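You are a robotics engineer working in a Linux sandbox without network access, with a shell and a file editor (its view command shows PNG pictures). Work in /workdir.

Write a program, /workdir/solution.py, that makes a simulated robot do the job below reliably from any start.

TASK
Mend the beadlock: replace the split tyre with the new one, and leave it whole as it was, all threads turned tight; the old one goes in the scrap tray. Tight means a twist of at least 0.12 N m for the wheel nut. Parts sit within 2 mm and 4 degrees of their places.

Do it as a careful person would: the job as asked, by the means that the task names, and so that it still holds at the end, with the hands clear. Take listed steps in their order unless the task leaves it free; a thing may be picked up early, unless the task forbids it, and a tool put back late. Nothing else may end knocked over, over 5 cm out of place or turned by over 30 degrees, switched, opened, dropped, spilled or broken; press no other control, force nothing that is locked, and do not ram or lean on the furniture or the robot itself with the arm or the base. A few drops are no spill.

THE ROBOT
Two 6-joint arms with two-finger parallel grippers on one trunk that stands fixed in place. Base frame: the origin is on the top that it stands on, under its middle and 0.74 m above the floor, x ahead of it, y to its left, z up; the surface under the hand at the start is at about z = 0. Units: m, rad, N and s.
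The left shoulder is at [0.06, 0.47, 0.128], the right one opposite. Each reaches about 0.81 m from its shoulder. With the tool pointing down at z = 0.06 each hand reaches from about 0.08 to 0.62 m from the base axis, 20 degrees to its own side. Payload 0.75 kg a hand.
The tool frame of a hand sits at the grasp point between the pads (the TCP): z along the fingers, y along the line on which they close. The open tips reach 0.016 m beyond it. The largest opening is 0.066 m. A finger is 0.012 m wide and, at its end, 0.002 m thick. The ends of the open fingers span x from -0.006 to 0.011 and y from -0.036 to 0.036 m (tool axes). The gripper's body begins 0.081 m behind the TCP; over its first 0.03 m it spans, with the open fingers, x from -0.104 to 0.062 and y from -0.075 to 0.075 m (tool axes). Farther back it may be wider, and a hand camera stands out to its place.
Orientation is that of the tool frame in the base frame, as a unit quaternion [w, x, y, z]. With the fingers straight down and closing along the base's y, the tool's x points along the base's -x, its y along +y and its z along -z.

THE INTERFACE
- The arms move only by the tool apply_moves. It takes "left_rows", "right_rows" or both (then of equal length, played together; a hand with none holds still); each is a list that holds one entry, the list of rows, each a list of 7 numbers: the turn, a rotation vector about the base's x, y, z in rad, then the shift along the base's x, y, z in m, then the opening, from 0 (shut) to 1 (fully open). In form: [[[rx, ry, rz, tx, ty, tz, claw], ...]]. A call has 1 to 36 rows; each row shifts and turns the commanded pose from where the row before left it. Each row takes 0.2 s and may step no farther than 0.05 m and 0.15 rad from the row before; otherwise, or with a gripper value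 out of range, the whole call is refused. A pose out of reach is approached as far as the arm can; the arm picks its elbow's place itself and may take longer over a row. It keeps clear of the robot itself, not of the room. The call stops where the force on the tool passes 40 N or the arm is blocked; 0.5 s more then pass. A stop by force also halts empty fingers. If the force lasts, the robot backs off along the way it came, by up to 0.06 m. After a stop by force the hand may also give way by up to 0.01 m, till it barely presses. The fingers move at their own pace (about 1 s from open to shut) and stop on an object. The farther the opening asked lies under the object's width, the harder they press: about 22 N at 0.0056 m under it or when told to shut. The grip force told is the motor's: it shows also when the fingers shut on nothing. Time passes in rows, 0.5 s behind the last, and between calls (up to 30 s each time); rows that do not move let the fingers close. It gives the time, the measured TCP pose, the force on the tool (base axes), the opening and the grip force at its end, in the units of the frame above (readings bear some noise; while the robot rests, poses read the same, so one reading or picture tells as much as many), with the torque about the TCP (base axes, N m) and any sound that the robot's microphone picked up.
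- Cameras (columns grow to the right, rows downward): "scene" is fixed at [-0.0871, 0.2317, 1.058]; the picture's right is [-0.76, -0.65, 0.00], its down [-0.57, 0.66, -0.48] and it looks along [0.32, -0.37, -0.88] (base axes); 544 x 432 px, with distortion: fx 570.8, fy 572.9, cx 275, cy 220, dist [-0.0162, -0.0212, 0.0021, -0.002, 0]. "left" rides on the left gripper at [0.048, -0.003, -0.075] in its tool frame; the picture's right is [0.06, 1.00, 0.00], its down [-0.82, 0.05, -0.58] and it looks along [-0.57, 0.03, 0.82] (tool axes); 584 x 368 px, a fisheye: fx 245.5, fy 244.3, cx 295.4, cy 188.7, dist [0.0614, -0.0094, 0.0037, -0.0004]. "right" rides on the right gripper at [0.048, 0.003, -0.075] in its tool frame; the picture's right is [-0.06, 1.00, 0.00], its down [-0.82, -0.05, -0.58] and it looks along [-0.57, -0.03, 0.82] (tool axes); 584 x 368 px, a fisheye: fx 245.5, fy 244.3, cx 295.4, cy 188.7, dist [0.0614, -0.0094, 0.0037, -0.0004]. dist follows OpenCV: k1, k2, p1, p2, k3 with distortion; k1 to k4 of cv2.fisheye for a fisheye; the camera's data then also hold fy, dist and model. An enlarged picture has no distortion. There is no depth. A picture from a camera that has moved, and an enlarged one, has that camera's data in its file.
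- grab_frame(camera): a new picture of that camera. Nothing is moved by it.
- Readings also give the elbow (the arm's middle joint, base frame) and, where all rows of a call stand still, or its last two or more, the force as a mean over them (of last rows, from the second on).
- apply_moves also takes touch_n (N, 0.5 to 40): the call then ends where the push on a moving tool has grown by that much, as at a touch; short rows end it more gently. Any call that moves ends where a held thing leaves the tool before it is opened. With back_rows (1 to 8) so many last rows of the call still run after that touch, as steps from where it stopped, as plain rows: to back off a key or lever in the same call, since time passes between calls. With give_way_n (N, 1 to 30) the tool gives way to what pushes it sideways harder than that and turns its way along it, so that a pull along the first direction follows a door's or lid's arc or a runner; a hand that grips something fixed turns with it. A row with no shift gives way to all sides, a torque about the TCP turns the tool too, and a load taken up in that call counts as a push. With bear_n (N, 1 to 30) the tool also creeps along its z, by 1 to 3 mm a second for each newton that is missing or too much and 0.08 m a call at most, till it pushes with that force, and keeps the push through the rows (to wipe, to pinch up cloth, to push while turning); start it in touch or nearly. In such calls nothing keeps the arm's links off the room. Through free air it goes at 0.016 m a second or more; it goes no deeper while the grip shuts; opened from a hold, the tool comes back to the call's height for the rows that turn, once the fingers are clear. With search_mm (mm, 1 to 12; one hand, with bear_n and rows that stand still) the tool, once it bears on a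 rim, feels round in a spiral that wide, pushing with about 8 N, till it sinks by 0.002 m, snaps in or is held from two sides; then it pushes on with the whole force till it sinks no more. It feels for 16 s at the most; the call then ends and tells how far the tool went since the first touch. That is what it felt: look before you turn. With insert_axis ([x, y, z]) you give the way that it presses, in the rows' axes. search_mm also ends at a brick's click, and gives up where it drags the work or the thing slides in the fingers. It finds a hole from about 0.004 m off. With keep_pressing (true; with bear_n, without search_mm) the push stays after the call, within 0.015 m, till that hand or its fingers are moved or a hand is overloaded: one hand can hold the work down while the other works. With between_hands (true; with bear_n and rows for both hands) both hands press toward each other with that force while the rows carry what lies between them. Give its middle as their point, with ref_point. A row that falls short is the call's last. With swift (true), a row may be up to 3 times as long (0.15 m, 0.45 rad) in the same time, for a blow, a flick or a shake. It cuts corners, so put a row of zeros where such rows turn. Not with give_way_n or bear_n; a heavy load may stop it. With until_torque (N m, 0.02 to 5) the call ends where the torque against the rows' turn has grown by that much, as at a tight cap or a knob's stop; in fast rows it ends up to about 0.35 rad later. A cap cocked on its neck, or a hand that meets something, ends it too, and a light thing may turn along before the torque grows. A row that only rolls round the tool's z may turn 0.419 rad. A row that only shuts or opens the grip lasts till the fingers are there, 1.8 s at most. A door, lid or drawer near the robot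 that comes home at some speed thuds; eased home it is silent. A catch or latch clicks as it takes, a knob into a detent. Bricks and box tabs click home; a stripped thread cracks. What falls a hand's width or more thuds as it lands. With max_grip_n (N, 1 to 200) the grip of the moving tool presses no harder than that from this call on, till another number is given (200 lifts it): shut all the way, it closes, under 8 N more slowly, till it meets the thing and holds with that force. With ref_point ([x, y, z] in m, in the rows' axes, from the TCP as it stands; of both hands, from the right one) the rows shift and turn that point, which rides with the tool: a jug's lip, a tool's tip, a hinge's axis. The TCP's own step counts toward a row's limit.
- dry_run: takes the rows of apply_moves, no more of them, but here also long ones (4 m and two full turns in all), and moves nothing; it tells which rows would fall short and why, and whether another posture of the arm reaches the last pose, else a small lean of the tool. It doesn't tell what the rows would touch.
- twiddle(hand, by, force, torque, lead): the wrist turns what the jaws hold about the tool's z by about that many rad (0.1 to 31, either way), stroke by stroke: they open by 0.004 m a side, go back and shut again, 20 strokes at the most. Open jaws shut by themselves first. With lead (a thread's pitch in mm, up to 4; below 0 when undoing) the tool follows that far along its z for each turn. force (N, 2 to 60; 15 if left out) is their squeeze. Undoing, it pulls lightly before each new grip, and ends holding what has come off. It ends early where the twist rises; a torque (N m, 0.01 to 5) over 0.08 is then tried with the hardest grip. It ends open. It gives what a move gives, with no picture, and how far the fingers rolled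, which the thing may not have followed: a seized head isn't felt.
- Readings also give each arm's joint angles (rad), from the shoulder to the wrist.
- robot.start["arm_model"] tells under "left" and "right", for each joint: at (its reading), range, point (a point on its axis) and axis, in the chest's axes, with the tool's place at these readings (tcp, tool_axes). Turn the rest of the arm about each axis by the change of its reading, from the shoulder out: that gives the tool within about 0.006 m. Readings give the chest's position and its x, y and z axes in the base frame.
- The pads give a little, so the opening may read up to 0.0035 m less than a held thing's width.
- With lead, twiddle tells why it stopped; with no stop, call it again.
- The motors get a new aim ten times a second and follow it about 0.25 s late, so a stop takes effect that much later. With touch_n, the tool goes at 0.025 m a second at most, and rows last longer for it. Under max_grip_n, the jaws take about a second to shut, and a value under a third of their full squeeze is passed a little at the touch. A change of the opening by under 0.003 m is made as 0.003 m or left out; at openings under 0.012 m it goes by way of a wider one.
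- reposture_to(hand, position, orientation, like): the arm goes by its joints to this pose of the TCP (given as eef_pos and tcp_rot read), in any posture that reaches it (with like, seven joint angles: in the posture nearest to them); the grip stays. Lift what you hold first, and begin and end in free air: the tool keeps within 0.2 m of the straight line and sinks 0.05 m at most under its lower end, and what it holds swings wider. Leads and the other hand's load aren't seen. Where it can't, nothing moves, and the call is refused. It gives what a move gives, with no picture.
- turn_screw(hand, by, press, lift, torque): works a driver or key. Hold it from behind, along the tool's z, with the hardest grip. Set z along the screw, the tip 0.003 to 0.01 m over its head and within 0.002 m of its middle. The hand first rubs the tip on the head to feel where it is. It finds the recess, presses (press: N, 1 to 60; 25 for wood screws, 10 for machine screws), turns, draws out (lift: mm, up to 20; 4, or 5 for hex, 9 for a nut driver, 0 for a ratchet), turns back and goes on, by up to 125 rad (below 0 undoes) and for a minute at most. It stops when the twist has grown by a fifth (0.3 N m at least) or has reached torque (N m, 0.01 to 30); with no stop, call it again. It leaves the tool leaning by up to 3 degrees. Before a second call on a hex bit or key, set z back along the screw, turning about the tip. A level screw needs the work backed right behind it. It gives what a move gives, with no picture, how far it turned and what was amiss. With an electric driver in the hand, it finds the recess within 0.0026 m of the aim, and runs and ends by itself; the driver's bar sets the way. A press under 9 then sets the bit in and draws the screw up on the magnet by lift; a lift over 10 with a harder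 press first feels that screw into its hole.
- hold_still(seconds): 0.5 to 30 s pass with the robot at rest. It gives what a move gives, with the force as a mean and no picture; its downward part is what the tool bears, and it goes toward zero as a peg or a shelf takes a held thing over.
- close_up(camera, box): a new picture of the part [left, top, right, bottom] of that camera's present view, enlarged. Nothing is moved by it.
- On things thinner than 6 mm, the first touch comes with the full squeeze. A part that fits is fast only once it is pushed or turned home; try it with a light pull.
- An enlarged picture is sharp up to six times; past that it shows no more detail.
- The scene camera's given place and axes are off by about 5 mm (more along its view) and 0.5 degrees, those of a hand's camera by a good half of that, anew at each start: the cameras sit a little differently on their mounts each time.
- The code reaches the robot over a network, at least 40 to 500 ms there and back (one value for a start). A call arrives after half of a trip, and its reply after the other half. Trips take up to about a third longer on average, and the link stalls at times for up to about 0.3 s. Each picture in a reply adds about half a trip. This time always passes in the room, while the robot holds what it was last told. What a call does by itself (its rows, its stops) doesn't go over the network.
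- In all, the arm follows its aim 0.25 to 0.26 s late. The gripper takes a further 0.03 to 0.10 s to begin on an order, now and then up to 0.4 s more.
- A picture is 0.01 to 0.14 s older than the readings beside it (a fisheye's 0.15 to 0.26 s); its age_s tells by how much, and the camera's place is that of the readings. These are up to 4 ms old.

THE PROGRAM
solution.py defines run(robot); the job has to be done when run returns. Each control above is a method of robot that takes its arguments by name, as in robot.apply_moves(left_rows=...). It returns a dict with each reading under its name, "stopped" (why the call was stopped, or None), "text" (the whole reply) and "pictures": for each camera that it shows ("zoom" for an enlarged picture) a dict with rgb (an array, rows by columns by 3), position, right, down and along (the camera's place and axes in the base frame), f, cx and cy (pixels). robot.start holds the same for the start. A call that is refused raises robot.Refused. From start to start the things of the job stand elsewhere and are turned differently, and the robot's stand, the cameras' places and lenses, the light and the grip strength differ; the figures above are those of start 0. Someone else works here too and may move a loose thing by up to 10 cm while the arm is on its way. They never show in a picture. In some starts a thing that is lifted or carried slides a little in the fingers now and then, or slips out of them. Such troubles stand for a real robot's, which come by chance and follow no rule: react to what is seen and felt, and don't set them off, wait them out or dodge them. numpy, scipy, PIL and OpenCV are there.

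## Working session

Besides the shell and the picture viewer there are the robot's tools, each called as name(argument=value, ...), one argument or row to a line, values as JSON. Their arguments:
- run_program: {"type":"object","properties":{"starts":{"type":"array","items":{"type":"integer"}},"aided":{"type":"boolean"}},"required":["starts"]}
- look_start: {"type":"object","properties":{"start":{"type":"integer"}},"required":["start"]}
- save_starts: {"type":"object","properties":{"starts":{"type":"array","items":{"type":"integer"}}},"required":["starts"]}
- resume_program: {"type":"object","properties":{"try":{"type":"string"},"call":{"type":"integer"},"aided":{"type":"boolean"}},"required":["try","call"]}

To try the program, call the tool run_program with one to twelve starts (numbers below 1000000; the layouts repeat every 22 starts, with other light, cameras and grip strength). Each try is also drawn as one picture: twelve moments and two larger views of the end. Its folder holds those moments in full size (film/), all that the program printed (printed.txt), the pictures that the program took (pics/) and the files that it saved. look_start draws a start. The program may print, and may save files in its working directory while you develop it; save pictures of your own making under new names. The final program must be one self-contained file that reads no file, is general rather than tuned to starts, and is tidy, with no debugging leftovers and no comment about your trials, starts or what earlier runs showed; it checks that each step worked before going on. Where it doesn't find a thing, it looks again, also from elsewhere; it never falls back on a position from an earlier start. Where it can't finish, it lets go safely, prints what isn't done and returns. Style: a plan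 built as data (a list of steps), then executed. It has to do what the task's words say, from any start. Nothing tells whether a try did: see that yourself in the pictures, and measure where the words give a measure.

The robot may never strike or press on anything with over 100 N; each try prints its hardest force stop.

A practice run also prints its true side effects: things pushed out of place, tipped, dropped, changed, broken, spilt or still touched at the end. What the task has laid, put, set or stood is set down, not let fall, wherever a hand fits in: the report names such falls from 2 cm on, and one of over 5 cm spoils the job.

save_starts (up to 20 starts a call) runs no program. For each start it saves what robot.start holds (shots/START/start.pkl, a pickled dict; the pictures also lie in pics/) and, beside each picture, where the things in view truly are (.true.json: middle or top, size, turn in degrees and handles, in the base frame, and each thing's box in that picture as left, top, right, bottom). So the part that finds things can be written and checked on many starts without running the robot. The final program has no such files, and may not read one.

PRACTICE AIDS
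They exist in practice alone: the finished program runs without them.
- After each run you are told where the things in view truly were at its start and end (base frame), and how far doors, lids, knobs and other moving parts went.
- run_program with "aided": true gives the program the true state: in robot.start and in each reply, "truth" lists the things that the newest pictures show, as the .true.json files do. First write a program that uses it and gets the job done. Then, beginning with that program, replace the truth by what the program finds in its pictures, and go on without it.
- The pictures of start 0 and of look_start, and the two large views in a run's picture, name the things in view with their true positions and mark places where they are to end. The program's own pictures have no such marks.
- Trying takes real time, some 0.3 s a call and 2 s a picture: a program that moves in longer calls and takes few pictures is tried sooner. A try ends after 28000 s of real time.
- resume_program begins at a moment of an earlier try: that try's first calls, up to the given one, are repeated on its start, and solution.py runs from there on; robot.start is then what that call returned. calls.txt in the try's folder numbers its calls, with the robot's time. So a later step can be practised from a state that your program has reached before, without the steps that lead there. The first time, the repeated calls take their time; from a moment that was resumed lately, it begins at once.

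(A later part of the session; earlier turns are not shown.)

View /workdir/tmp/scenes0.png

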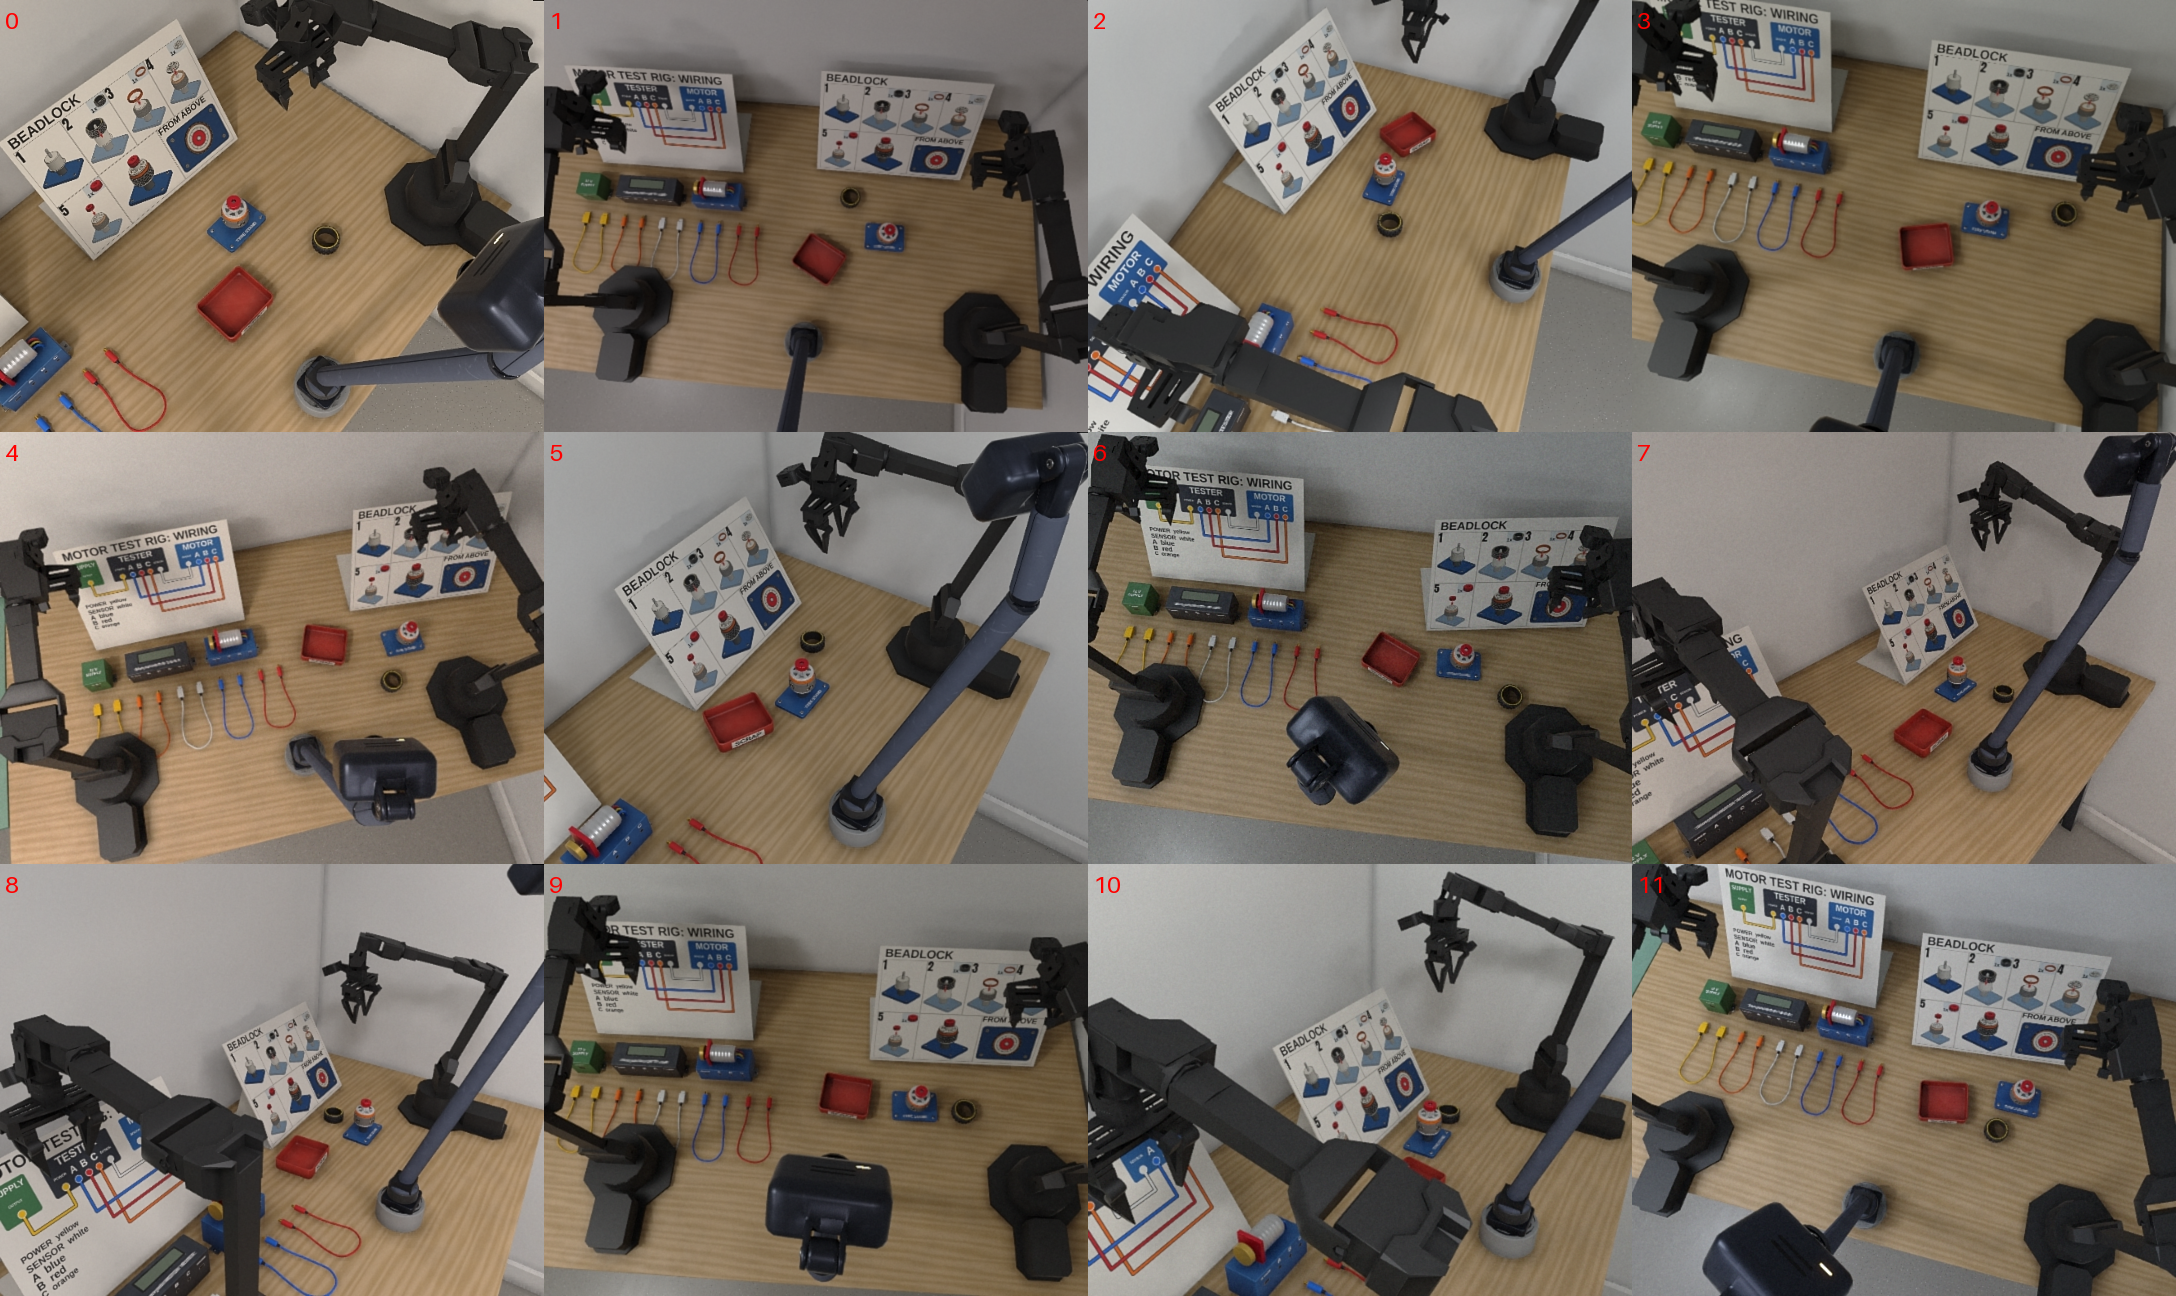

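View /workdir/tmp/scenes1.png

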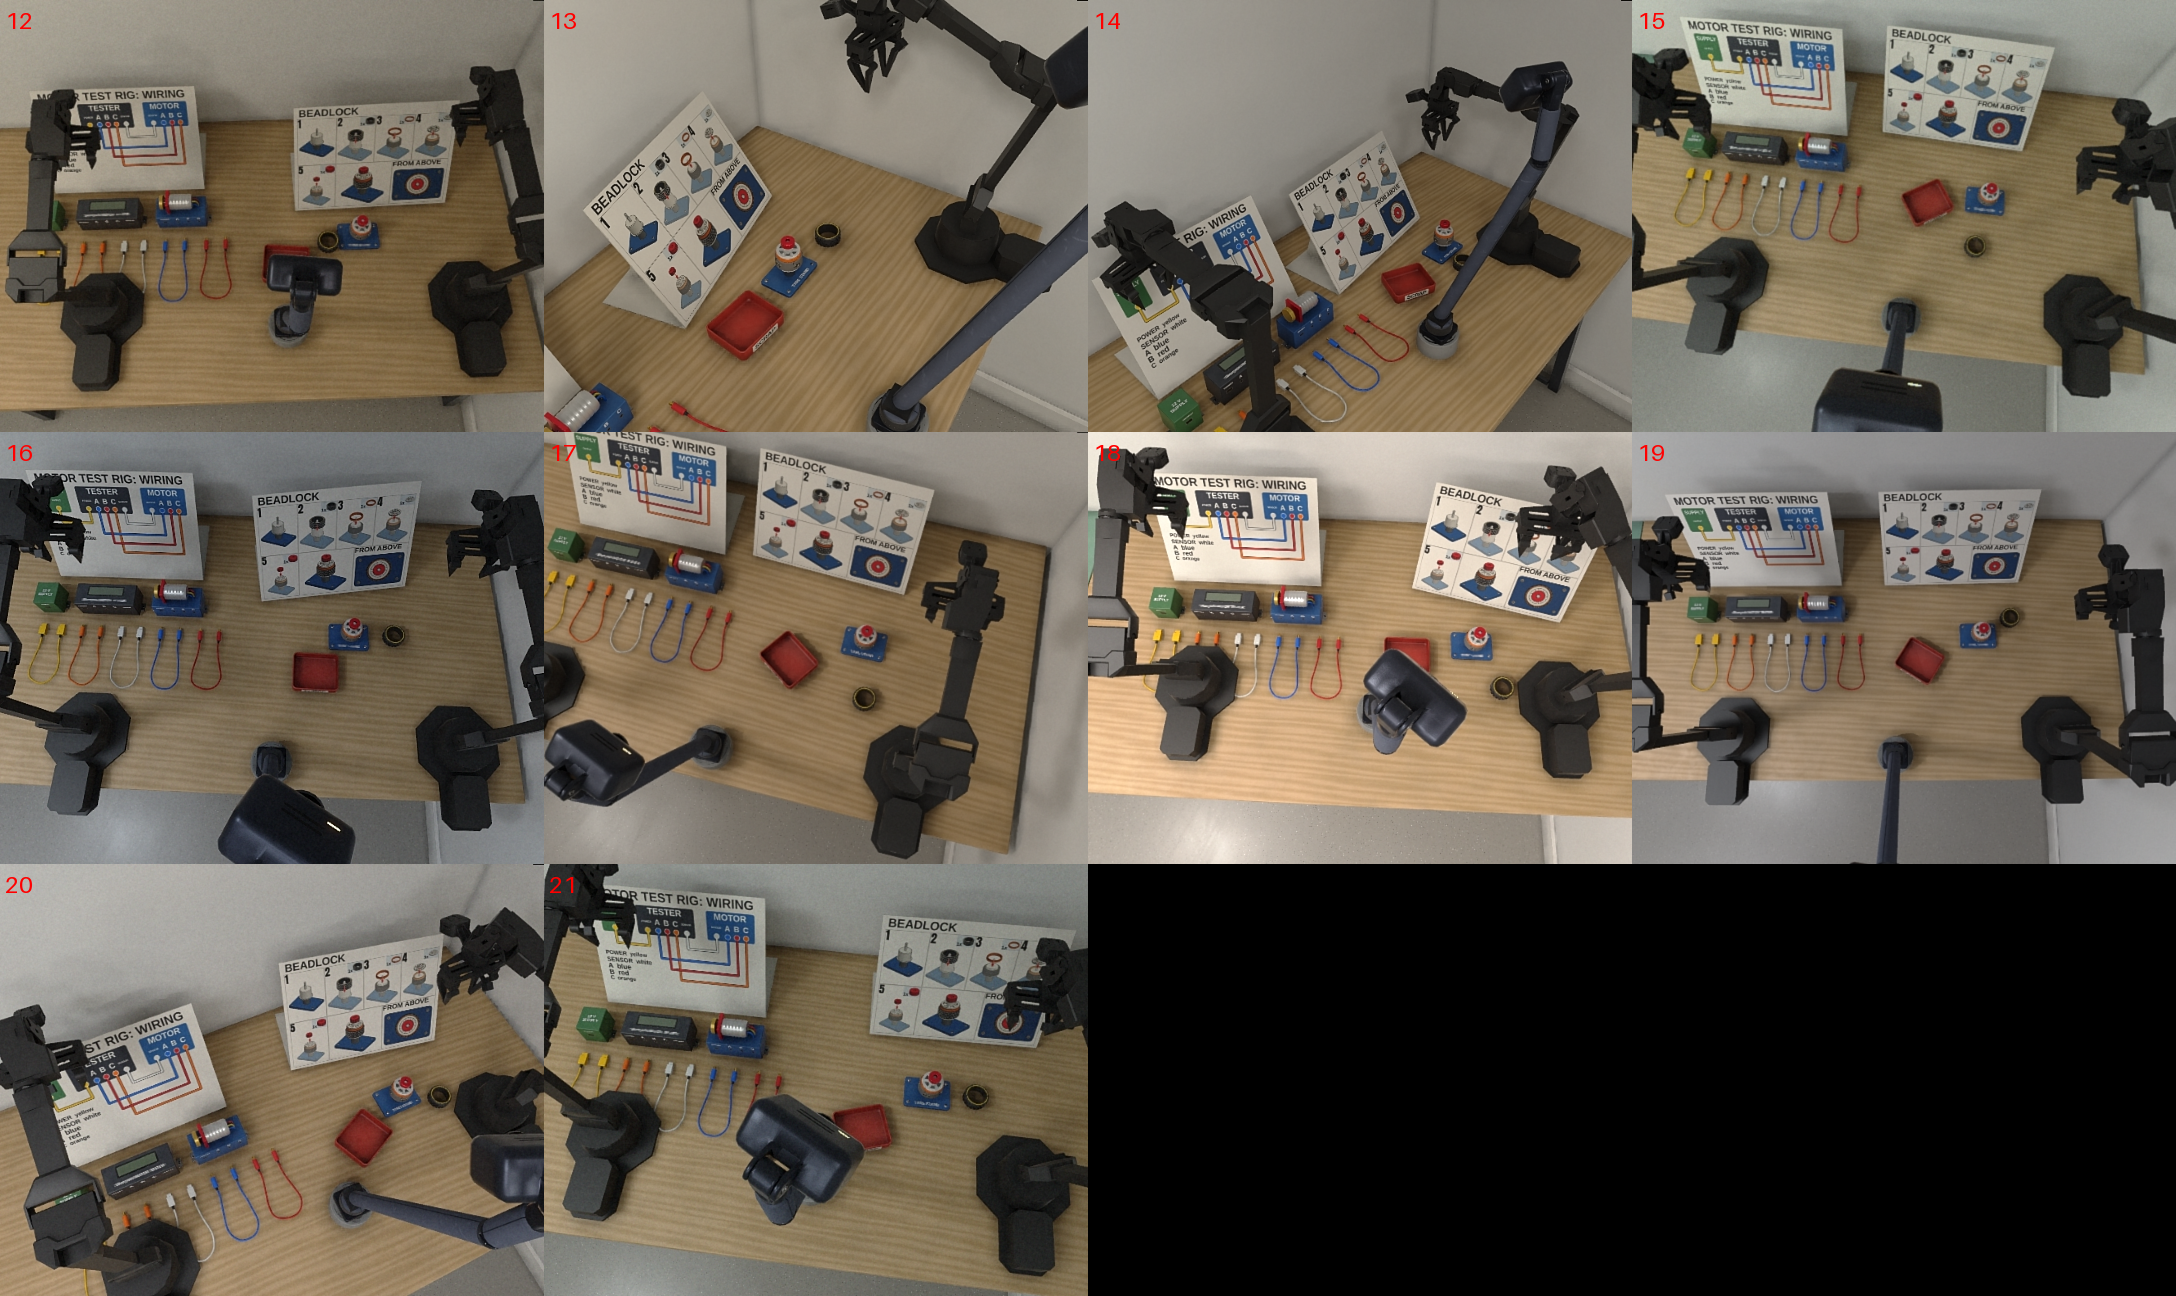

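```bash
cd /workdir; python3 -c "
import json,pickle
for s in range(22):
    seen={}
    for c in ['scene','right','left']:
        t=json.load(open(f'shots/{s}/pics/000_{c}.true.json'))
        for th in t['things']:
            if 'centre' in th: seen[th['name']]=th
    d=pickle.load(open(f'shots/{s}/start.pkl','rb'))
    print('==',s, 'L',d['left_eef_pos'],'R',d['right_eef_pos'],'cam',d['pictures']['scene']['position'], d['pictures']['scene']['rgb'].shape, d['pictures']['right']['rgb'].shape, d['arm_model']['right']['point'][1])
    for n in ['new tyre','split tyre','bead ring','spoked wheel face','wheel nut','scrap tray','wheel leaflet']:
        if n in seen: print('   ',n,seen[n]['centre'],seen[n]['size'],seen[n]['yaw'])
    print('   others:',[n for n in seen if n not in ['new tyre','split tyre','bead ring','spoked wheel face','wheel nut','scrap tray','wheel leaflet']])
"
```

```text
== 0 L [0.3003, 0.47, 0.3259] R [0.303, -0.2885, 0.3335] cam [-0.0871  0.2317  1.058 ] (432, 544, 3) (368, 584, 3) [0.06, -0.47, 0.0]
    new tyre [0.179, -0.24, 0.013] [0.057, 0.057, 0.026] -150.0
    split tyre [0.347, -0.15, 0.052] [0.057, 0.057, 0.026] -90.0
    bead ring [0.347, -0.15, 0.069] [0.052, 0.052, 0.008] -90.0
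    spoked wheel face [0.347, -0.15, 0.08] [0.049, 0.049, 0.014] -90.0
    wheel nut [0.347, -0.15, 0.094] [0.028, 0.028, 0.015] -90.0
    scrap tray [0.226, -0.016, 0.015] [0.12, 0.1, 0.03] -92.0
    wheel leaflet [0.602, -0.112, 0.133] [0.42, 0.193, 0.265] -92.0
   others: ['white plug', 'blue plug', 'blue lead', 'wiring chart', 'red plug', 'red lead']
== 1 L [0.3965, 0.4708, 0.2811] R [0.3674, -0.3871, 0.2857] cam [ 0.0376 -0.0384  1.1207] (432, 544, 3) (368, 584, 3) [0.06, -0.47, 0.0]
    new tyre [0.403, -0.096, 0.013] [0.057, 0.057, 0.026] 144.0
    split tyre [0.297, -0.2, 0.052] [0.057, 0.057, 0.026] -90.0
    bead ring [0.297, -0.2, 0.069] [0.052, 0.052, 0.008] -90.0
    spoked wheel face [0.297, -0.2, 0.08] [0.049, 0.049, 0.014] -90.0
    wheel nut [0.297, -0.2, 0.094] [0.028, 0.028, 0.015] -90.0
    wheel leaflet [0.582, -0.205, 0.133] [0.42, 0.193, 0.265] -90.0
   others: ['wiring chart', 'white plug', 'blue plug', 'blue lead', 'red plug', 'red lead']
== 2 L [0.3965, 0.4706, 0.2509] R [0.3498, -0.3587, 0.255] cam [0.1131 0.587  0.9445] (432, 544, 3) (368, 584, 3) [0.06, -0.47, 0.0]
    new tyre [0.293, -0.037, 0.013] [0.057, 0.057, 0.026] -173.0
    split tyre [0.347, -0.15, 0.052] [0.057, 0.057, 0.026] -90.0
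    bead ring [0.347, -0.15, 0.069] [0.052, 0.052, 0.008] -90.0
    spoked wheel face [0.347, -0.15, 0.08] [0.049, 0.049, 0.014] -90.0
    wheel nut [0.347, -0.15, 0.094] [0.028, 0.028, 0.015] -90.0
    scrap tray [0.345, -0.325, 0.015] [0.12, 0.1, 0.03] -121.0
    wheel leaflet [0.59, -0.204, 0.133] [0.42, 0.193, 0.265] -101.0
   others: ['white plug', 'wiring chart', 'blue plug', 'blue lead', 'red plug', 'red lead']
== 3 L [0.397, 0.4706, 0.3053] R [0.3215, -0.3192, 0.3096] cam [-0.0352 -0.0223  1.0905] (432, 544, 3) (368, 584, 3) [0.06, -0.47, 0.0]
    new tyre [0.396, -0.335, 0.013] [0.057, 0.057, 0.026] -3.0
    split tyre [0.347, -0.15, 0.052] [0.057, 0.057, 0.026] -90.0
    bead ring [0.347, -0.15, 0.069] [0.052, 0.052, 0.008] -90.0
    spoked wheel face [0.347, -0.15, 0.08] [0.049, 0.049, 0.014] -90.0
    wheel nut [0.347, -0.15, 0.094] [0.028, 0.028, 0.015] -90.0
    scrap tray [0.253, -0.02, 0.015] [0.12, 0.1, 0.03] -74.0
    wheel leaflet [0.581, -0.168, 0.133] [0.42, 0.193, 0.265] -89.0
   others: ['wiring chart', 'white plug', 'blue plug', 'blue lead', 'red plug', 'red lead']
== 4 L [0.3967, 0.4697, 0.2953] R [0.3623, -0.3848, 0.3003] cam [-0.1578  0.1217  1.1818] (432, 544, 3) (368, 584, 3) [0.06, -0.47, 0.0]
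    new tyre [0.137, -0.279, 0.013] [0.057, 0.057, 0.026] 42.0
    split tyre [0.247, -0.35, 0.052] [0.057, 0.057, 0.026] -90.0
    bead ring [0.247, -0.35, 0.069] [0.052, 0.052, 0.008] -90.0
    spoked wheel face [0.247, -0.35, 0.08] [0.049, 0.049, 0.014] -90.0
    wheel nut [0.247, -0.35, 0.094] [0.028, 0.028, 0.015] -90.0
    scrap tray [0.279, -0.128, 0.015] [0.12, 0.1, 0.03] -112.0
    wheel leaflet [0.449, -0.448, 0.133] [0.42, 0.193, 0.265] -94.0
   others: ['wiring chart', 'white plug', 'blue plug']
== 5 L [0.3967, 0.4698, 0.289] R [0.282, -0.3704, 0.2937] cam [-0.2249  0.4933  0.9213] (432, 544, 3) (368, 584, 3) [0.06, -0.47, 0.0]
    new tyre [0.315, -0.347, 0.013] [0.057, 0.057, 0.026] 38.0
    split tyre [0.247, -0.2, 0.052] [0.057, 0.057, 0.026] -90.0
    bead ring [0.247, -0.2, 0.069] [0.052, 0.052, 0.008] -90.0
    spoked wheel face [0.247, -0.2, 0.08] [0.049, 0.049, 0.014] -90.0
    wheel nut [0.247, -0.2, 0.094] [0.028, 0.028, 0.015] -90.0
    scrap tray [0.311, -0.06, 0.015] [0.12, 0.1, 0.03] -119.0
    wheel leaflet [0.513, -0.249, 0.133] [0.42, 0.193, 0.265] -88.0
   others: ['wiring chart', 'white plug', 'blue plug', 'red plug', 'blue lead']
== 6 L [0.3968, 0.4696, 0.2867] R [0.2737, -0.4203, 0.2915] cam [-0.227  -0.053   1.1334] (432, 544, 3) (368, 584, 3) [0.06, -0.47, 0.0]
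    new tyre [0.173, -0.377, 0.013] [0.057, 0.057, 0.026] -80.0
    split tyre [0.247, -0.25, 0.052] [0.057, 0.057, 0.026] -90.0
    bead ring [0.247, -0.25, 0.069] [0.052, 0.052, 0.008] -90.0
    spoked wheel face [0.247, -0.25, 0.08] [0.049, 0.049, 0.014] -90.0
    wheel nut [0.247, -0.25, 0.094] [0.028, 0.028, 0.015] -90.0
    scrap tray [0.236, -0.077, 0.015] [0.12, 0.1, 0.03] -116.0
    wheel leaflet [0.457, -0.357, 0.133] [0.42, 0.193, 0.265] -82.0
   others: ['wiring chart', 'white plug', 'blue plug', 'blue lead', 'red plug']
== 7 L [0.3002, 0.4703, 0.3262] R [0.3359, -0.4436, 0.3446] cam [-0.3297  0.6547  0.8057] (432, 544, 3) (368, 584, 3) [0.06, -0.47, 0.0]
    new tyre [0.126, -0.258, 0.013] [0.057, 0.057, 0.026] -153.0
    split tyre [0.247, -0.2, 0.052] [0.057, 0.057, 0.026] -90.0
    bead ring [0.247, -0.2, 0.069] [0.052, 0.052, 0.008] -90.0
    spoked wheel face [0.247, -0.2, 0.08] [0.049, 0.049, 0.014] -90.0
    wheel nut [0.247, -0.2, 0.094] [0.028, 0.028, 0.015] -90.0
    wheel leaflet [0.475, -0.311, 0.133] [0.42, 0.193, 0.265] -85.0
   others: ['wiring chart', 'white plug', 'blue plug', 'blue lead', 'red plug']
== 8 L [0.3972, 0.4697, 0.2863] R [0.2928, -0.3723, 0.2905] cam [-0.1815  0.7508  0.7129] (432, 544, 3) (368, 584, 3) [0.06, -0.47, 0.0]
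    new tyre [0.298, -0.266, 0.013] [0.057, 0.057, 0.026] -75.0
    split tyre [0.197, -0.25, 0.052] [0.057, 0.057, 0.026] -90.0
    bead ring [0.197, -0.25, 0.069] [0.052, 0.052, 0.008] -90.0
    spoked wheel face [0.197, -0.25, 0.08] [0.049, 0.049, 0.014] -90.0
    wheel nut [0.197, -0.25, 0.094] [0.028, 0.028, 0.015] -90.0
    scrap tray [0.27, -0.045, 0.015] [0.12, 0.1, 0.03] -84.0
    wheel leaflet [0.46, -0.248, 0.133] [0.42, 0.193, 0.265] -89.0
   others: ['wiring chart', 'white plug', 'blue plug']
== 9 L [0.3966, 0.4696, 0.2777] R [0.3291, -0.3868, 0.2818] cam [-0.1823 -0.0024  1.0883] (432, 544, 3) (368, 584, 3) [0.06, -0.47, 0.0]
    new tyre [0.237, -0.319, 0.013] [0.057, 0.057, 0.026] -6.0
    split tyre [0.247, -0.2, 0.052] [0.057, 0.057, 0.026] -90.0
    bead ring [0.247, -0.2, 0.069] [0.052, 0.052, 0.008] -90.0
    spoked wheel face [0.247, -0.2, 0.08] [0.049, 0.049, 0.014] -90.0
    wheel nut [0.247, -0.2, 0.094] [0.028, 0.028, 0.015] -90.0
    wheel leaflet [0.468, -0.297, 0.133] [0.42, 0.193, 0.265] -89.0
   others: ['wiring chart', 'white plug', 'blue plug', 'red plug', 'blue lead']
== 10 L [0.3002, 0.4702, 0.3265] R [0.278, -0.3127, 0.3439] cam [-0.1343  0.7501  0.7252] (432, 544, 3) (368, 584, 3) [0.06, -0.47, 0.0]
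    new tyre [0.244, -0.313, 0.013] [0.057, 0.057, 0.026] 40.0
    split tyre [0.247, -0.2, 0.052] [0.057, 0.057, 0.026] -90.0
    bead ring [0.247, -0.2, 0.069] [0.052, 0.052, 0.008] -90.0
    spoked wheel face [0.247, -0.2, 0.08] [0.049, 0.049, 0.014] -90.0
    wheel nut [0.247, -0.2, 0.094] [0.028, 0.028, 0.015] -90.0
    scrap tray [0.209, -0.028, 0.015] [0.12, 0.1, 0.03] -101.0
    wheel leaflet [0.434, -0.193, 0.133] [0.42, 0.193, 0.265] -92.0
   others: ['wiring chart', 'white plug', 'blue plug', 'blue lead', 'red plug']
== 11 L [0.397, 0.4699, 0.2942] R [0.3289, -0.3703, 0.2985] cam [-0.0789 -0.1138  1.0755] (432, 544, 3) (368, 584, 3) [0.06, -0.47, 0.0]
    new tyre [0.251, -0.26, 0.013] [0.057, 0.057, 0.026] -92.0
    split tyre [0.347, -0.3, 0.052] [0.057, 0.057, 0.026] -90.0
    bead ring [0.347, -0.3, 0.069] [0.052, 0.052, 0.008] -90.0
    spoked wheel face [0.347, -0.3, 0.08] [0.049, 0.049, 0.014] -90.0
    wheel nut [0.347, -0.3, 0.094] [0.028, 0.028, 0.015] -90.0
    scrap tray [0.289, -0.118, 0.015] [0.12, 0.1, 0.03] -80.0
    wheel leaflet [0.545, -0.202, 0.133] [0.42, 0.193, 0.265] -84.0
   others: ['wiring chart', 'white plug', 'blue plug', 'blue lead']
== 12 L [0.2999, 0.4699, 0.3222] R [0.3287, -0.4367, 0.3264] cam [-0.3995  0.0421  1.4015] (432, 544, 3) (368, 584, 3) [0.06, -0.47, 0.0]
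    new tyre [0.229, -0.116, 0.013] [0.057, 0.057, 0.026] 167.0
    split tyre [0.247, -0.2, 0.052] [0.057, 0.057, 0.026] -90.0
    bead ring [0.247, -0.2, 0.069] [0.052, 0.052, 0.008] -90.0
    spoked wheel face [0.247, -0.2, 0.08] [0.049, 0.049, 0.014] -90.0
    wheel nut [0.247, -0.2, 0.094] [0.028, 0.028, 0.015] -90.0
    wheel leaflet [0.432, -0.24, 0.133] [0.42, 0.193, 0.265] -88.0
   others: ['wiring chart', 'white plug', 'blue plug', 'blue lead', 'red plug']
== 13 L [0.3003, 0.4701, 0.3261] R [0.2897, -0.4328, 0.3702] cam [-0.1341  0.4586  0.8945] (432, 544, 3) (368, 584, 3) [0.06, -0.47, 0.0]
    new tyre [0.333, -0.334, 0.013] [0.057, 0.057, 0.026] -164.0
    split tyre [0.347, -0.2, 0.052] [0.057, 0.057, 0.026] -90.0
    bead ring [0.347, -0.2, 0.069] [0.052, 0.052, 0.008] -90.0
    spoked wheel face [0.347, -0.2, 0.08] [0.049, 0.049, 0.014] -90.0
    wheel nut [0.347, -0.2, 0.094] [0.028, 0.028, 0.015] -90.0
   others: ['white plug', 'blue plug', 'blue lead', 'wiring chart', 'red plug', 'red lead']
== 14 L [0.3963, 0.4708, 0.2503] R [0.3363, -0.4433, 0.2559] cam [-0.4874  0.8153  1.0588] (432, 544, 3) (368, 584, 3) [0.06, -0.47, 0.0]
    new tyre [0.113, -0.281, 0.013] [0.057, 0.057, 0.026] 146.0
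    split tyre [0.197, -0.3, 0.052] [0.057, 0.057, 0.026] -90.0
    bead ring [0.197, -0.3, 0.069] [0.052, 0.052, 0.008] -90.0
    spoked wheel face [0.197, -0.3, 0.08] [0.049, 0.049, 0.014] -90.0
    wheel nut [0.197, -0.3, 0.094] [0.028, 0.028, 0.015] -90.0
    scrap tray [0.176, -0.11, 0.015] [0.12, 0.1, 0.03] -115.0
    wheel leaflet [0.411, -0.161, 0.133] [0.42, 0.193, 0.265] -83.0
   others: ['wiring chart', 'white plug', 'blue plug']
== 15 L [0.3002, 0.4703, 0.3256] R [0.2429, -0.3413, 0.3809] cam [-0.0692 -0.0122  1.0304] (432, 544, 3) (368, 584, 3) [0.06, -0.47, 0.0]
    new tyre [0.209, -0.178, 0.013] [0.057, 0.057, 0.026] -12.0
    split tyre [0.347, -0.2, 0.052] [0.057, 0.057, 0.026] -90.0
    bead ring [0.347, -0.2, 0.069] [0.052, 0.052, 0.008] -90.0
    spoked wheel face [0.347, -0.2, 0.08] [0.049, 0.049, 0.014] -90.0
    wheel nut [0.347, -0.2, 0.094] [0.028, 0.028, 0.015] -90.0
   others: ['white plug', 'blue plug', 'blue lead', 'wiring chart', 'red plug', 'red lead']
== 16 L [0.3972, 0.4695, 0.2896] R [0.3933, -0.4088, 0.2945] cam [-0.0889 -0.012   1.0576] (432, 544, 3) (368, 584, 3) [0.06, -0.47, 0.0]
    new tyre [0.352, -0.323, 0.013] [0.057, 0.057, 0.026] 139.0
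    split tyre [0.347, -0.2, 0.052] [0.057, 0.057, 0.026] -90.0
    bead ring [0.347, -0.2, 0.069] [0.052, 0.052, 0.008] -90.0
    spoked wheel face [0.347, -0.2, 0.08] [0.049, 0.049, 0.014] -90.0
    wheel nut [0.347, -0.2, 0.094] [0.028, 0.028, 0.015] -90.0
    scrap tray [0.237, -0.107, 0.015] [0.12, 0.1, 0.03] -91.0
    wheel leaflet [0.575, -0.146, 0.133] [0.42, 0.193, 0.265] -81.0
   others: ['wiring chart', 'white plug', 'blue plug', 'blue lead', 'red plug', 'red lead']
== 17 L [0.3001, 0.4708, 0.3237] R [0.3202, -0.4611, 0.3277] cam [-0.1562 -0.3015  1.3865] (432, 544, 3) (368, 584, 3) [0.06, -0.47, 0.0]
    new tyre [0.203, -0.33, 0.013] [0.057, 0.057, 0.026] -8.0
    split tyre [0.347, -0.3, 0.052] [0.057, 0.057, 0.026] -90.0
    bead ring [0.347, -0.3, 0.069] [0.052, 0.052, 0.008] -90.0
    spoked wheel face [0.347, -0.3, 0.08] [0.049, 0.049, 0.014] -90.0
    wheel nut [0.347, -0.3, 0.094] [0.028, 0.028, 0.015] -90.0
   others: ['white plug', 'blue plug', 'wiring chart', 'blue lead']
== 18 L [0.3002, 0.47, 0.3259] R [0.2769, -0.3139, 0.3443] cam [-0.2504  0.0291  1.1044] (432, 544, 3) (368, 584, 3) [0.06, -0.47, 0.0]
    new tyre [0.081, -0.323, 0.013] [0.057, 0.057, 0.026] -30.0
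    split tyre [0.197, -0.25, 0.052] [0.057, 0.057, 0.026] -90.0
    bead ring [0.197, -0.25, 0.069] [0.052, 0.052, 0.008] -90.0
    spoked wheel face [0.197, -0.25, 0.08] [0.049, 0.049, 0.014] -90.0
    wheel nut [0.197, -0.25, 0.094] [0.028, 0.028, 0.015] -90.0
    scrap tray [0.154, -0.073, 0.015] [0.12, 0.1, 0.03] -90.0
    wheel leaflet [0.417, -0.313, 0.133] [0.42, 0.193, 0.265] -102.0
   others: ['wiring chart', 'white plug', 'blue plug', 'blue lead']
== 19 L [0.3967, 0.4701, 0.2898] R [0.3263, -0.4624, 0.2945] cam [ 0.0645 -0.0312  1.1181] (432, 544, 3) (368, 584, 3) [0.06, -0.47, 0.0]
    new tyre [0.402, -0.348, 0.013] [0.057, 0.057, 0.026] 49.0
    split tyre [0.347, -0.25, 0.052] [0.057, 0.057, 0.026] -90.0
    bead ring [0.347, -0.25, 0.069] [0.052, 0.052, 0.008] -90.0
    spoked wheel face [0.347, -0.25, 0.08] [0.049, 0.049, 0.014] -90.0
    wheel nut [0.347, -0.25, 0.094] [0.028, 0.028, 0.015] -90.0
   others: ['wiring chart', 'white plug', 'blue plug', 'blue lead', 'red plug']
== 20 L [0.3966, 0.4698, 0.2985] R [0.2688, -0.3704, 0.3034] cam [-0.1282  0.256   1.0926] (432, 544, 3) (368, 584, 3) [0.06, -0.47, 0.0]
    new tyre [0.151, -0.351, 0.013] [0.057, 0.057, 0.026] -137.0
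    split tyre [0.197, -0.25, 0.052] [0.057, 0.057, 0.026] -90.0
    bead ring [0.197, -0.25, 0.069] [0.052, 0.052, 0.008] -90.0
    spoked wheel face [0.197, -0.25, 0.08] [0.049, 0.049, 0.014] -90.0
    wheel nut [0.197, -0.25, 0.094] [0.028, 0.028, 0.015] -90.0
    scrap tray [0.133, -0.11, 0.015] [0.12, 0.1, 0.03] -65.0
    wheel leaflet [0.442, -0.254, 0.133] [0.42, 0.193, 0.265] -101.0
   others: ['wiring chart', 'white plug', 'blue plug']
== 21 L [0.3968, 0.47, 0.2784] R [0.2881, -0.3941, 0.2821] cam [-0.2476 -0.0582  1.1212] (432, 544, 3) (368, 584, 3) [0.06, -0.47, 0.0]
    new tyre [0.248, -0.364, 0.013] [0.057, 0.057, 0.026] 105.0
    split tyre [0.247, -0.25, 0.052] [0.057, 0.057, 0.026] -90.0
    bead ring [0.247, -0.25, 0.069] [0.052, 0.052, 0.008] -90.0
    spoked wheel face [0.247, -0.25, 0.08] [0.049, 0.049, 0.014] -90.0
    wheel nut [0.247, -0.25, 0.094] [0.028, 0.028, 0.015] -90.0
    scrap tray [0.133, -0.101, 0.015] [0.12, 0.1, 0.03] -72.0
    wheel leaflet [0.495, -0.307, 0.133] [0.42, 0.193, 0.265] -88.0
   others: ['wiring chart', 'white plug', 'blue plug', 'blue lead', 'red plug']
```

```bash
cd /workdir; cat > solution.py <<'EOF'
import numpy as np, pickle
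from PIL import Image
def run(robot):
    print([a for a in dir(robot) if not a.startswith('_')])
    print(robot.start.keys())
    def z(cam, box, name):
        r = robot.close_up(camera=cam, box=box)
        p = r['pictures']['zoom']
        print(name, r['text'], {k:(v if k!='rgb' else v.shape) for k,v in p.items()})
        Image.fromarray(p['rgb']).save(name+'.png')
    z('scene',[0,10,245,265],'leaf')
    z('scene',[20,110,130,200],'leaf1')
    z('scene',[100,30,210,130],'leaf2')
    z('scene',[70,140,180,250],'leaf3')
    z('scene',[195,180,285,255],'wheel')
    z('scene',[290,210,365,270],'tyre')
    z('right',[345,40,445,120],'rwheel')
EOF
```

```text
(no output)
```

run_program(
  starts=[0],
  aided=true,
)

```text
start 0: the program ran to its end; ended at 4 s after 7 calls; force stops 0; side effects: none; picture: runs/003_start0/film.png
truly, at the start (base frame, m): new tyre middle [0.179, -0.24, 0.013], turned -150.0 degrees; bead ring middle [0.347, -0.15, 0.069], turned -90.0 degrees; spoked wheel face middle [0.347, -0.15, 0.08], turned -90.0 degrees; wheel nut middle [0.347, -0.15, 0.094], turned -90.0 degrees; split tyre middle [0.347, -0.15, 0.052], turned -90.0 degrees; scrap tray top [0.226, -0.016, 0.004], turned -92.0 degrees; white plug middle [0.339, 0.429, 0.005], turned -90.0 degrees; blue plug middle [0.339, 0.371, 0.006], turned -90.0 degrees; blue lead middle [0.242, 0.345, 0.003]; blue plug middle [0.339, 0.319, 0.006], turned -90.0 degrees; wiring chart middle [0.606, 0.48, 0.133], turned -90.0 degrees; red plug middle [0.339, 0.261, 0.006], turned -90.0 degrees; red lead middle [0.242, 0.235, 0.003]; red plug middle [0.339, 0.209, 0.006], turned -90.0 degrees; wheel leaflet middle [0.602, -0.112, 0.133], turned -92.0 degrees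; scrap tray middle [0.226, -0.016, 0.015], turned -92.0 degrees
truly, at the end (base frame, m): new tyre middle [0.179, -0.24, 0.013], turned -150.0 degrees; bead ring middle [0.347, -0.15, 0.069], turned -90.0 degrees; spoked wheel face middle [0.347, -0.15, 0.08], turned -90.0 degrees; wheel nut middle [0.347, -0.15, 0.094], turned -90.0 degrees; split tyre middle [0.347, -0.15, 0.052], turned -90.0 degrees; scrap tray top [0.226, -0.016, 0.004], turned -92.0 degrees; white plug middle [0.339, 0.429, 0.005], turned -90.0 degrees; blue plug middle [0.339, 0.371, 0.006], turned -90.0 degrees; blue lead middle [0.242, 0.345, 0.003]; blue plug middle [0.339, 0.319, 0.006], turned -90.0 degrees; wiring chart middle [0.606, 0.48, 0.133], turned -90.0 degrees; red plug middle [0.339, 0.261, 0.006], turned -90.0 degrees; red lead middle [0.242, 0.235, 0.003]; red plug middle [0.339, 0.209, 0.006], turned -90.0 degrees; wheel leaflet middle [0.602, -0.112, 0.133], turned -92.0 degrees; scrap tray middle [0.226, -0.016, 0.015], turned -92.0 degrees
orce', 'left_ft_torque', 'left_gripper_width', 'left_grip_force', 'left_joint angles', 'left_elbow', 'right_eef_pos', 'right_tcp_rot', 'right_force', 'right_ft_torque', 'right_gripper_width', 'right_grip_force', 'right_joint angles', 'right_elbow', 'chest position', 'chest axes', 'truth', 'pictures', 'arm_model'])
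leaf 1.70 times; it has an f, cx and cy of its own {'position': array([-0.0871,  0.2317,  1.058 ]), 'right': array([-0.7571, -0.6533,  0.    ]), 'down': array([-0.572 ,  0.6628, -0.4832]), 'along': array([ 0.3157, -0.3659, -0.8755]), 'f': 969.3, 'cx': 471.7, 'cy': 359.0, 'age_s': 0.127, 'rgb': (435, 544, 3)}
leaf1 4.82 times; it has an f, cx and cy of its own {'position': array([-0.0871,  0.2317,  1.058 ]), 'right': array([-0.7571, -0.6533,  0.    ]), 'down': array([-0.572 ,  0.6628, -0.4832]), 'along': array([ 0.3157, -0.3659, -0.8755]), 'f': 2750.7, 'cx': 1237.4, 'cy': 531.6, 'age_s': 0.102, 'rgb': (435, 544, 3)}
leaf2 4.33 times; it has an f, cx and cy of its own {'position': array([-0.0871,  0.2317,  1.058 ]), 'right': array([-0.7571, -0.6533,  0.    ]), 'down': array([-0.572 ,  0.6628, -0.4832]), 'along': array([ 0.3157, -0.3659, -0.8755]), 'f': 2471.2, 'cx': 792.5, 'cy': 824.0, 'age_s': 0.113, 'rgb': (435, 544, 3)}
leaf3 3.96 times; it has an f, cx and cy of its own {'position': array([-0.0871,  0.2317,  1.058 ]), 'right': array([-0.7571, -0.6533,  0.    ]), 'down': array([-0.572 ,  0.6628, -0.4832]), 'along': array([ 0.3157, -0.3659, -0.8755]), 'f': 2261.6, 'cx': 866.5, 'cy': 316.9, 'age_s': 0.114, 'rgb': (435, 544, 3)}
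wheel 5.82 times; it has an f, cx and cy of its own {'position': array([-0.0871,  0.2317,  1.058 ]), 'right': array([-0.7571, -0.6533,  0.    ]), 'down': array([-0.572 ,  0.6628, -0.4832]), 'along': array([ 0.3157, -0.3659, -0.8755]), 'f': 3321.9, 'cx': 475.7, 'cy': 232.0, 'age_s': 0.095, 'rgb': (435, 544, 3)}
tyre 7.24 times; it has an f, cx and cy of its own {'position': array([-0.0871,  0.2317,  1.058 ]), 'right': array([-0.7571, -0.6533,  0.    ]), 'down': array([-0.572 ,  0.6628, -0.4832]), 'along': array([ 0.3157, -0.3659, -0.8755]), 'f': 4134.3, 'cx': -109.0, 'cy': 73.1, 'age_s': 0.086, 'rgb': (435, 544, 3)}
rwheel 4.23 times; it has an f, cx and cy of its own {'position': array([ 0.2555, -0.2856,  0.409 ]), 'right': array([ 0.0559,  0.9984, -0.0059]), 'down': array([ 0.8203, -0.0426,  0.5704]), 'along': array([ 0.5692, -0.0368, -0.8214]), 'f': 1037.4, 'cx': -217.0, 'cy': 842.7, 'age_s': 0.182, 'rgb': (584, 584, 3)}
```

```bash
cd /workdir; ls -R runs/003_start0; head -c 1200 runs/003_start0/printed.txt; cat runs/003_start0/calls.txt; cd runs/003_start0; python3 -c "
from PIL import Image
import glob
names=['leaf','leaf1','leaf2','leaf3','wheel','tyre']
W=Image.new('RGB',(544*3,435*2))
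for i,n in enumerate(names):
    f=glob.glob('**/'+n+'.png',recursive=True)[0]
    W.paste(Image.open(f),((i%3)*544,(i//3)*435))
W.save('/workdir/tmp/a.png')
"
```

```text
runs/003_start0:
calls.txt
film
film.png
leaf.png
leaf1.png
leaf2.png
leaf3.png
pics
printed.txt
rwheel.png
solution.py
tyre.png
wheel.png

runs/003_start0/film:
00_0s.png
01_0s.png
02_0s.png
03_0s.png
04_0s.png
05_0s.png
06_4s.png
07_4s.png
08_4s.png
09_4s.png
10_4s.png
11_4s.png

runs/003_start0/pics:
000_left.json
000_left.png
000_right.json
000_right.png
000_scene.json
000_scene.png
001_zoom.json
001_zoom.png
002_zoom.json
002_zoom.png
003_zoom.json
003_zoom.png
004_zoom.json
004_zoom.png
005_zoom.json
005_zoom.png
006_zoom.json
006_zoom.png
007_zoom.json
007_zoom.png
['Refused', 'start']
dict_keys(['stopped', 'text', 'time', 'left_eef_pos', 'left_tcp_rot', 'left_force', 'left_ft_torque', 'left_gripper_width', 'left_grip_force', 'left_joint angles', 'left_elbow', 'right_eef_pos', 'right_tcp_rot', 'right_force', 'right_ft_torque', 'right_gripper_width', 'right_grip_force', 'right_joint angles', 'right_elbow', 'chest position', 'chest axes', 'truth', 'pictures', 'arm_model'])
leaf 1.70 times; it has an f, cx and cy of its own {'position': array([-0.0871,  0.2317,  1.058 ]), 'right': array([-0.7571, -0.6533,  0.    ]), 'down': array([-0.572 ,  0.6628, -0.4832]), 'along': array([ 0.3157, -0.3659, -0.8755]), 'f': 969.3, 'cx': 471.7, 'cy': 359.0, 'age_s': 0.127, 'rgb': (435, 544, 3)}
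leaf1 4.82 times; it has an f, cx and cy of its own {'position': array([-0.0871,  0.2317,  1.058 ]), 'right': array([-0.7571, -0.6533,  0.    ]), 'down': array([-0.572 ,  0.6628, -0.4832]), 'along': array([ 0.3157, -0.3659, -0.8755]), 'f': 2750.7, 'cx': 1237.4, 'cy': 531.6, 'age_s': 0.102, 'rgb': (435, 544, 3)}
leaf2 4.33 times; it has an f, cx and cy of its own {'position': array([-0.0871,  0.2317,  1.058 ]), 'right': array([-0.7571, -0.6533,  0.    ]), 'down': array([-01 0.2 s close_up
2 0.8 s close_up
3 1.4 s close_up
4 2.0 s close_up
5 2.6 s close_up
6 3.2 s close_up
7 3.7 s close_up
```

View /workdir/tmp/a.png

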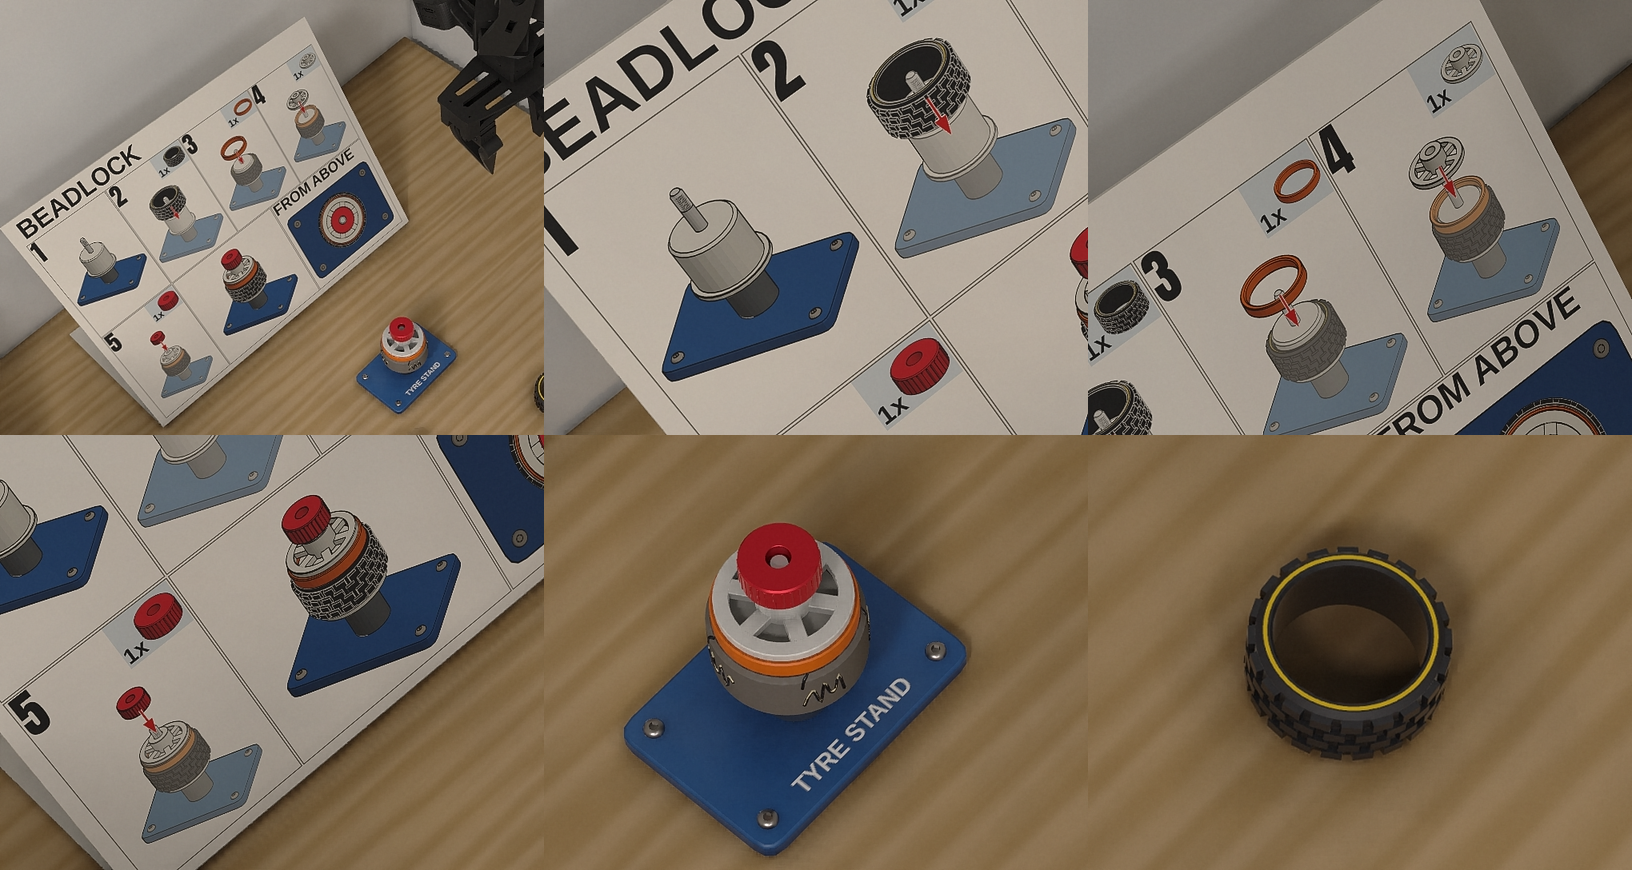

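```bash
cd /workdir; cat > lib0.py <<'EOF'
import numpy as np, pickle, time
from PIL import Image
from scipy.spatial.transform import Rotation as Rot
np.set_printoptions(precision=4, suppress=True, linewidth=200)
def qmat(q): return Rot.from_quat([q[1],q[2],q[3],q[0]]).as_matrix()
DOWN=np.diag([-1.,1,-1])
def Rz(a): return Rot.from_rotvec([0,0,a]).as_matrix()
LOG=[]
class A:
    def __init__(s, robot):
        s.r=robot; s.last=robot.start
        s.p,s.R=s.pose(); s.claw=s.last['right_gripper_width']/0.066
        s.claw=min(1,s.claw)
    def pose(s): return np.array(s.last['right_eef_pos']), qmat(s.last['right_tcp_rot'])
    def rec(s,name,r,show=True):
        s.last=r if 'right_eef_pos' in r else s.last
        LOG.append((name,r,s.p.copy(),s.R.copy()))
        if show and 'right_eef_pos' in r:
            p,R=s.pose()
            print(name,'t',r['time'],'p',p,'err',(p-s.p)*1000,'rerr',np.degrees(Rot.from_matrix(R@s.R.T).as_rotvec()).round(2),'F',r['right_force'],'T',r['right_ft_torque'],'w',r['right_gripper_width'],r['right_grip_force'],r['stopped'],list(r.get('pictures',{})))
        return r
    def go(s,p=None,R=None,claw=None,step=0.03,astep=0.12,tail=0,name='go',**kw):
        p=s.p if p is None else np.array(p,float); R=s.R if R is None else R
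        if claw is not None: s.claw=claw
        d=p-s.p; w=Rot.from_matrix(R@s.R.T).as_rotvec()
        n=max(1,int(np.ceil(max(np.linalg.norm(d)/step,np.linalg.norm(w)/astep))))
        rows=[list(w/n)+list(d/n)+[s.claw]]*n+[[0]*6+[s.claw]]*tail
        rows=[[float(x) for x in r] for r in rows]
        t=time.time()
        r=s.r.apply_moves(right_rows=[rows],**kw)
        s.p,s.R=p,R
        return s.rec(name+' %.1fs'%(time.time()-t),r)
    def zoom(s,box,name='zoom',cam='right'):
        return s.rec(name,s.r.close_up(camera=cam,box=box),False)
    def frame(s,cam='right',name='frame'):
        return s.rec(name,s.r.grab_frame(camera=cam),False)
def truth(r,name):
    t=r['truth']
    t=t['things'] if isinstance(t,dict) else t
    for th in t:
        if th['name']==name and 'centre' in th: return th
def save(): pickle.dump(LOG,open('log.pkl','wb'))
EOF
cat > exp.py <<'EOF'
def run(robot):
    a=A(robot)
    print(robot.start['truth'])
    c=np.array(truth(robot.start,'wheel nut')['centre'])
    r=a.go([c[0],c[1],0.20],DOWN)
    print(r['text']); print(r.keys())
    a.frame()
    r=a.go([c[0],c[1],0.135],DOWN)
    a.frame()
    a.zoom([200,30,390,220])
    for i in range(4): a.go(a.p+[0.001,0,0])
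    for i in range(4): a.go(a.p+[-0.001,0,0])
    for i in range(4): a.go(a.p+[0,0.001,0])
    for i in range(4): a.go(a.p+[0,-0.001,0])
    a.go()
    a.go()
    a.go(claw=0.0)
    a.frame()
    a.go(claw=0.5)
    a.frame()
    a.go(claw=1)
    r=a.frame(); print(r['text'], r.keys())
    save()
EOF
cat lib0.py exp.py > solution.py
```

```text
(no output)
```

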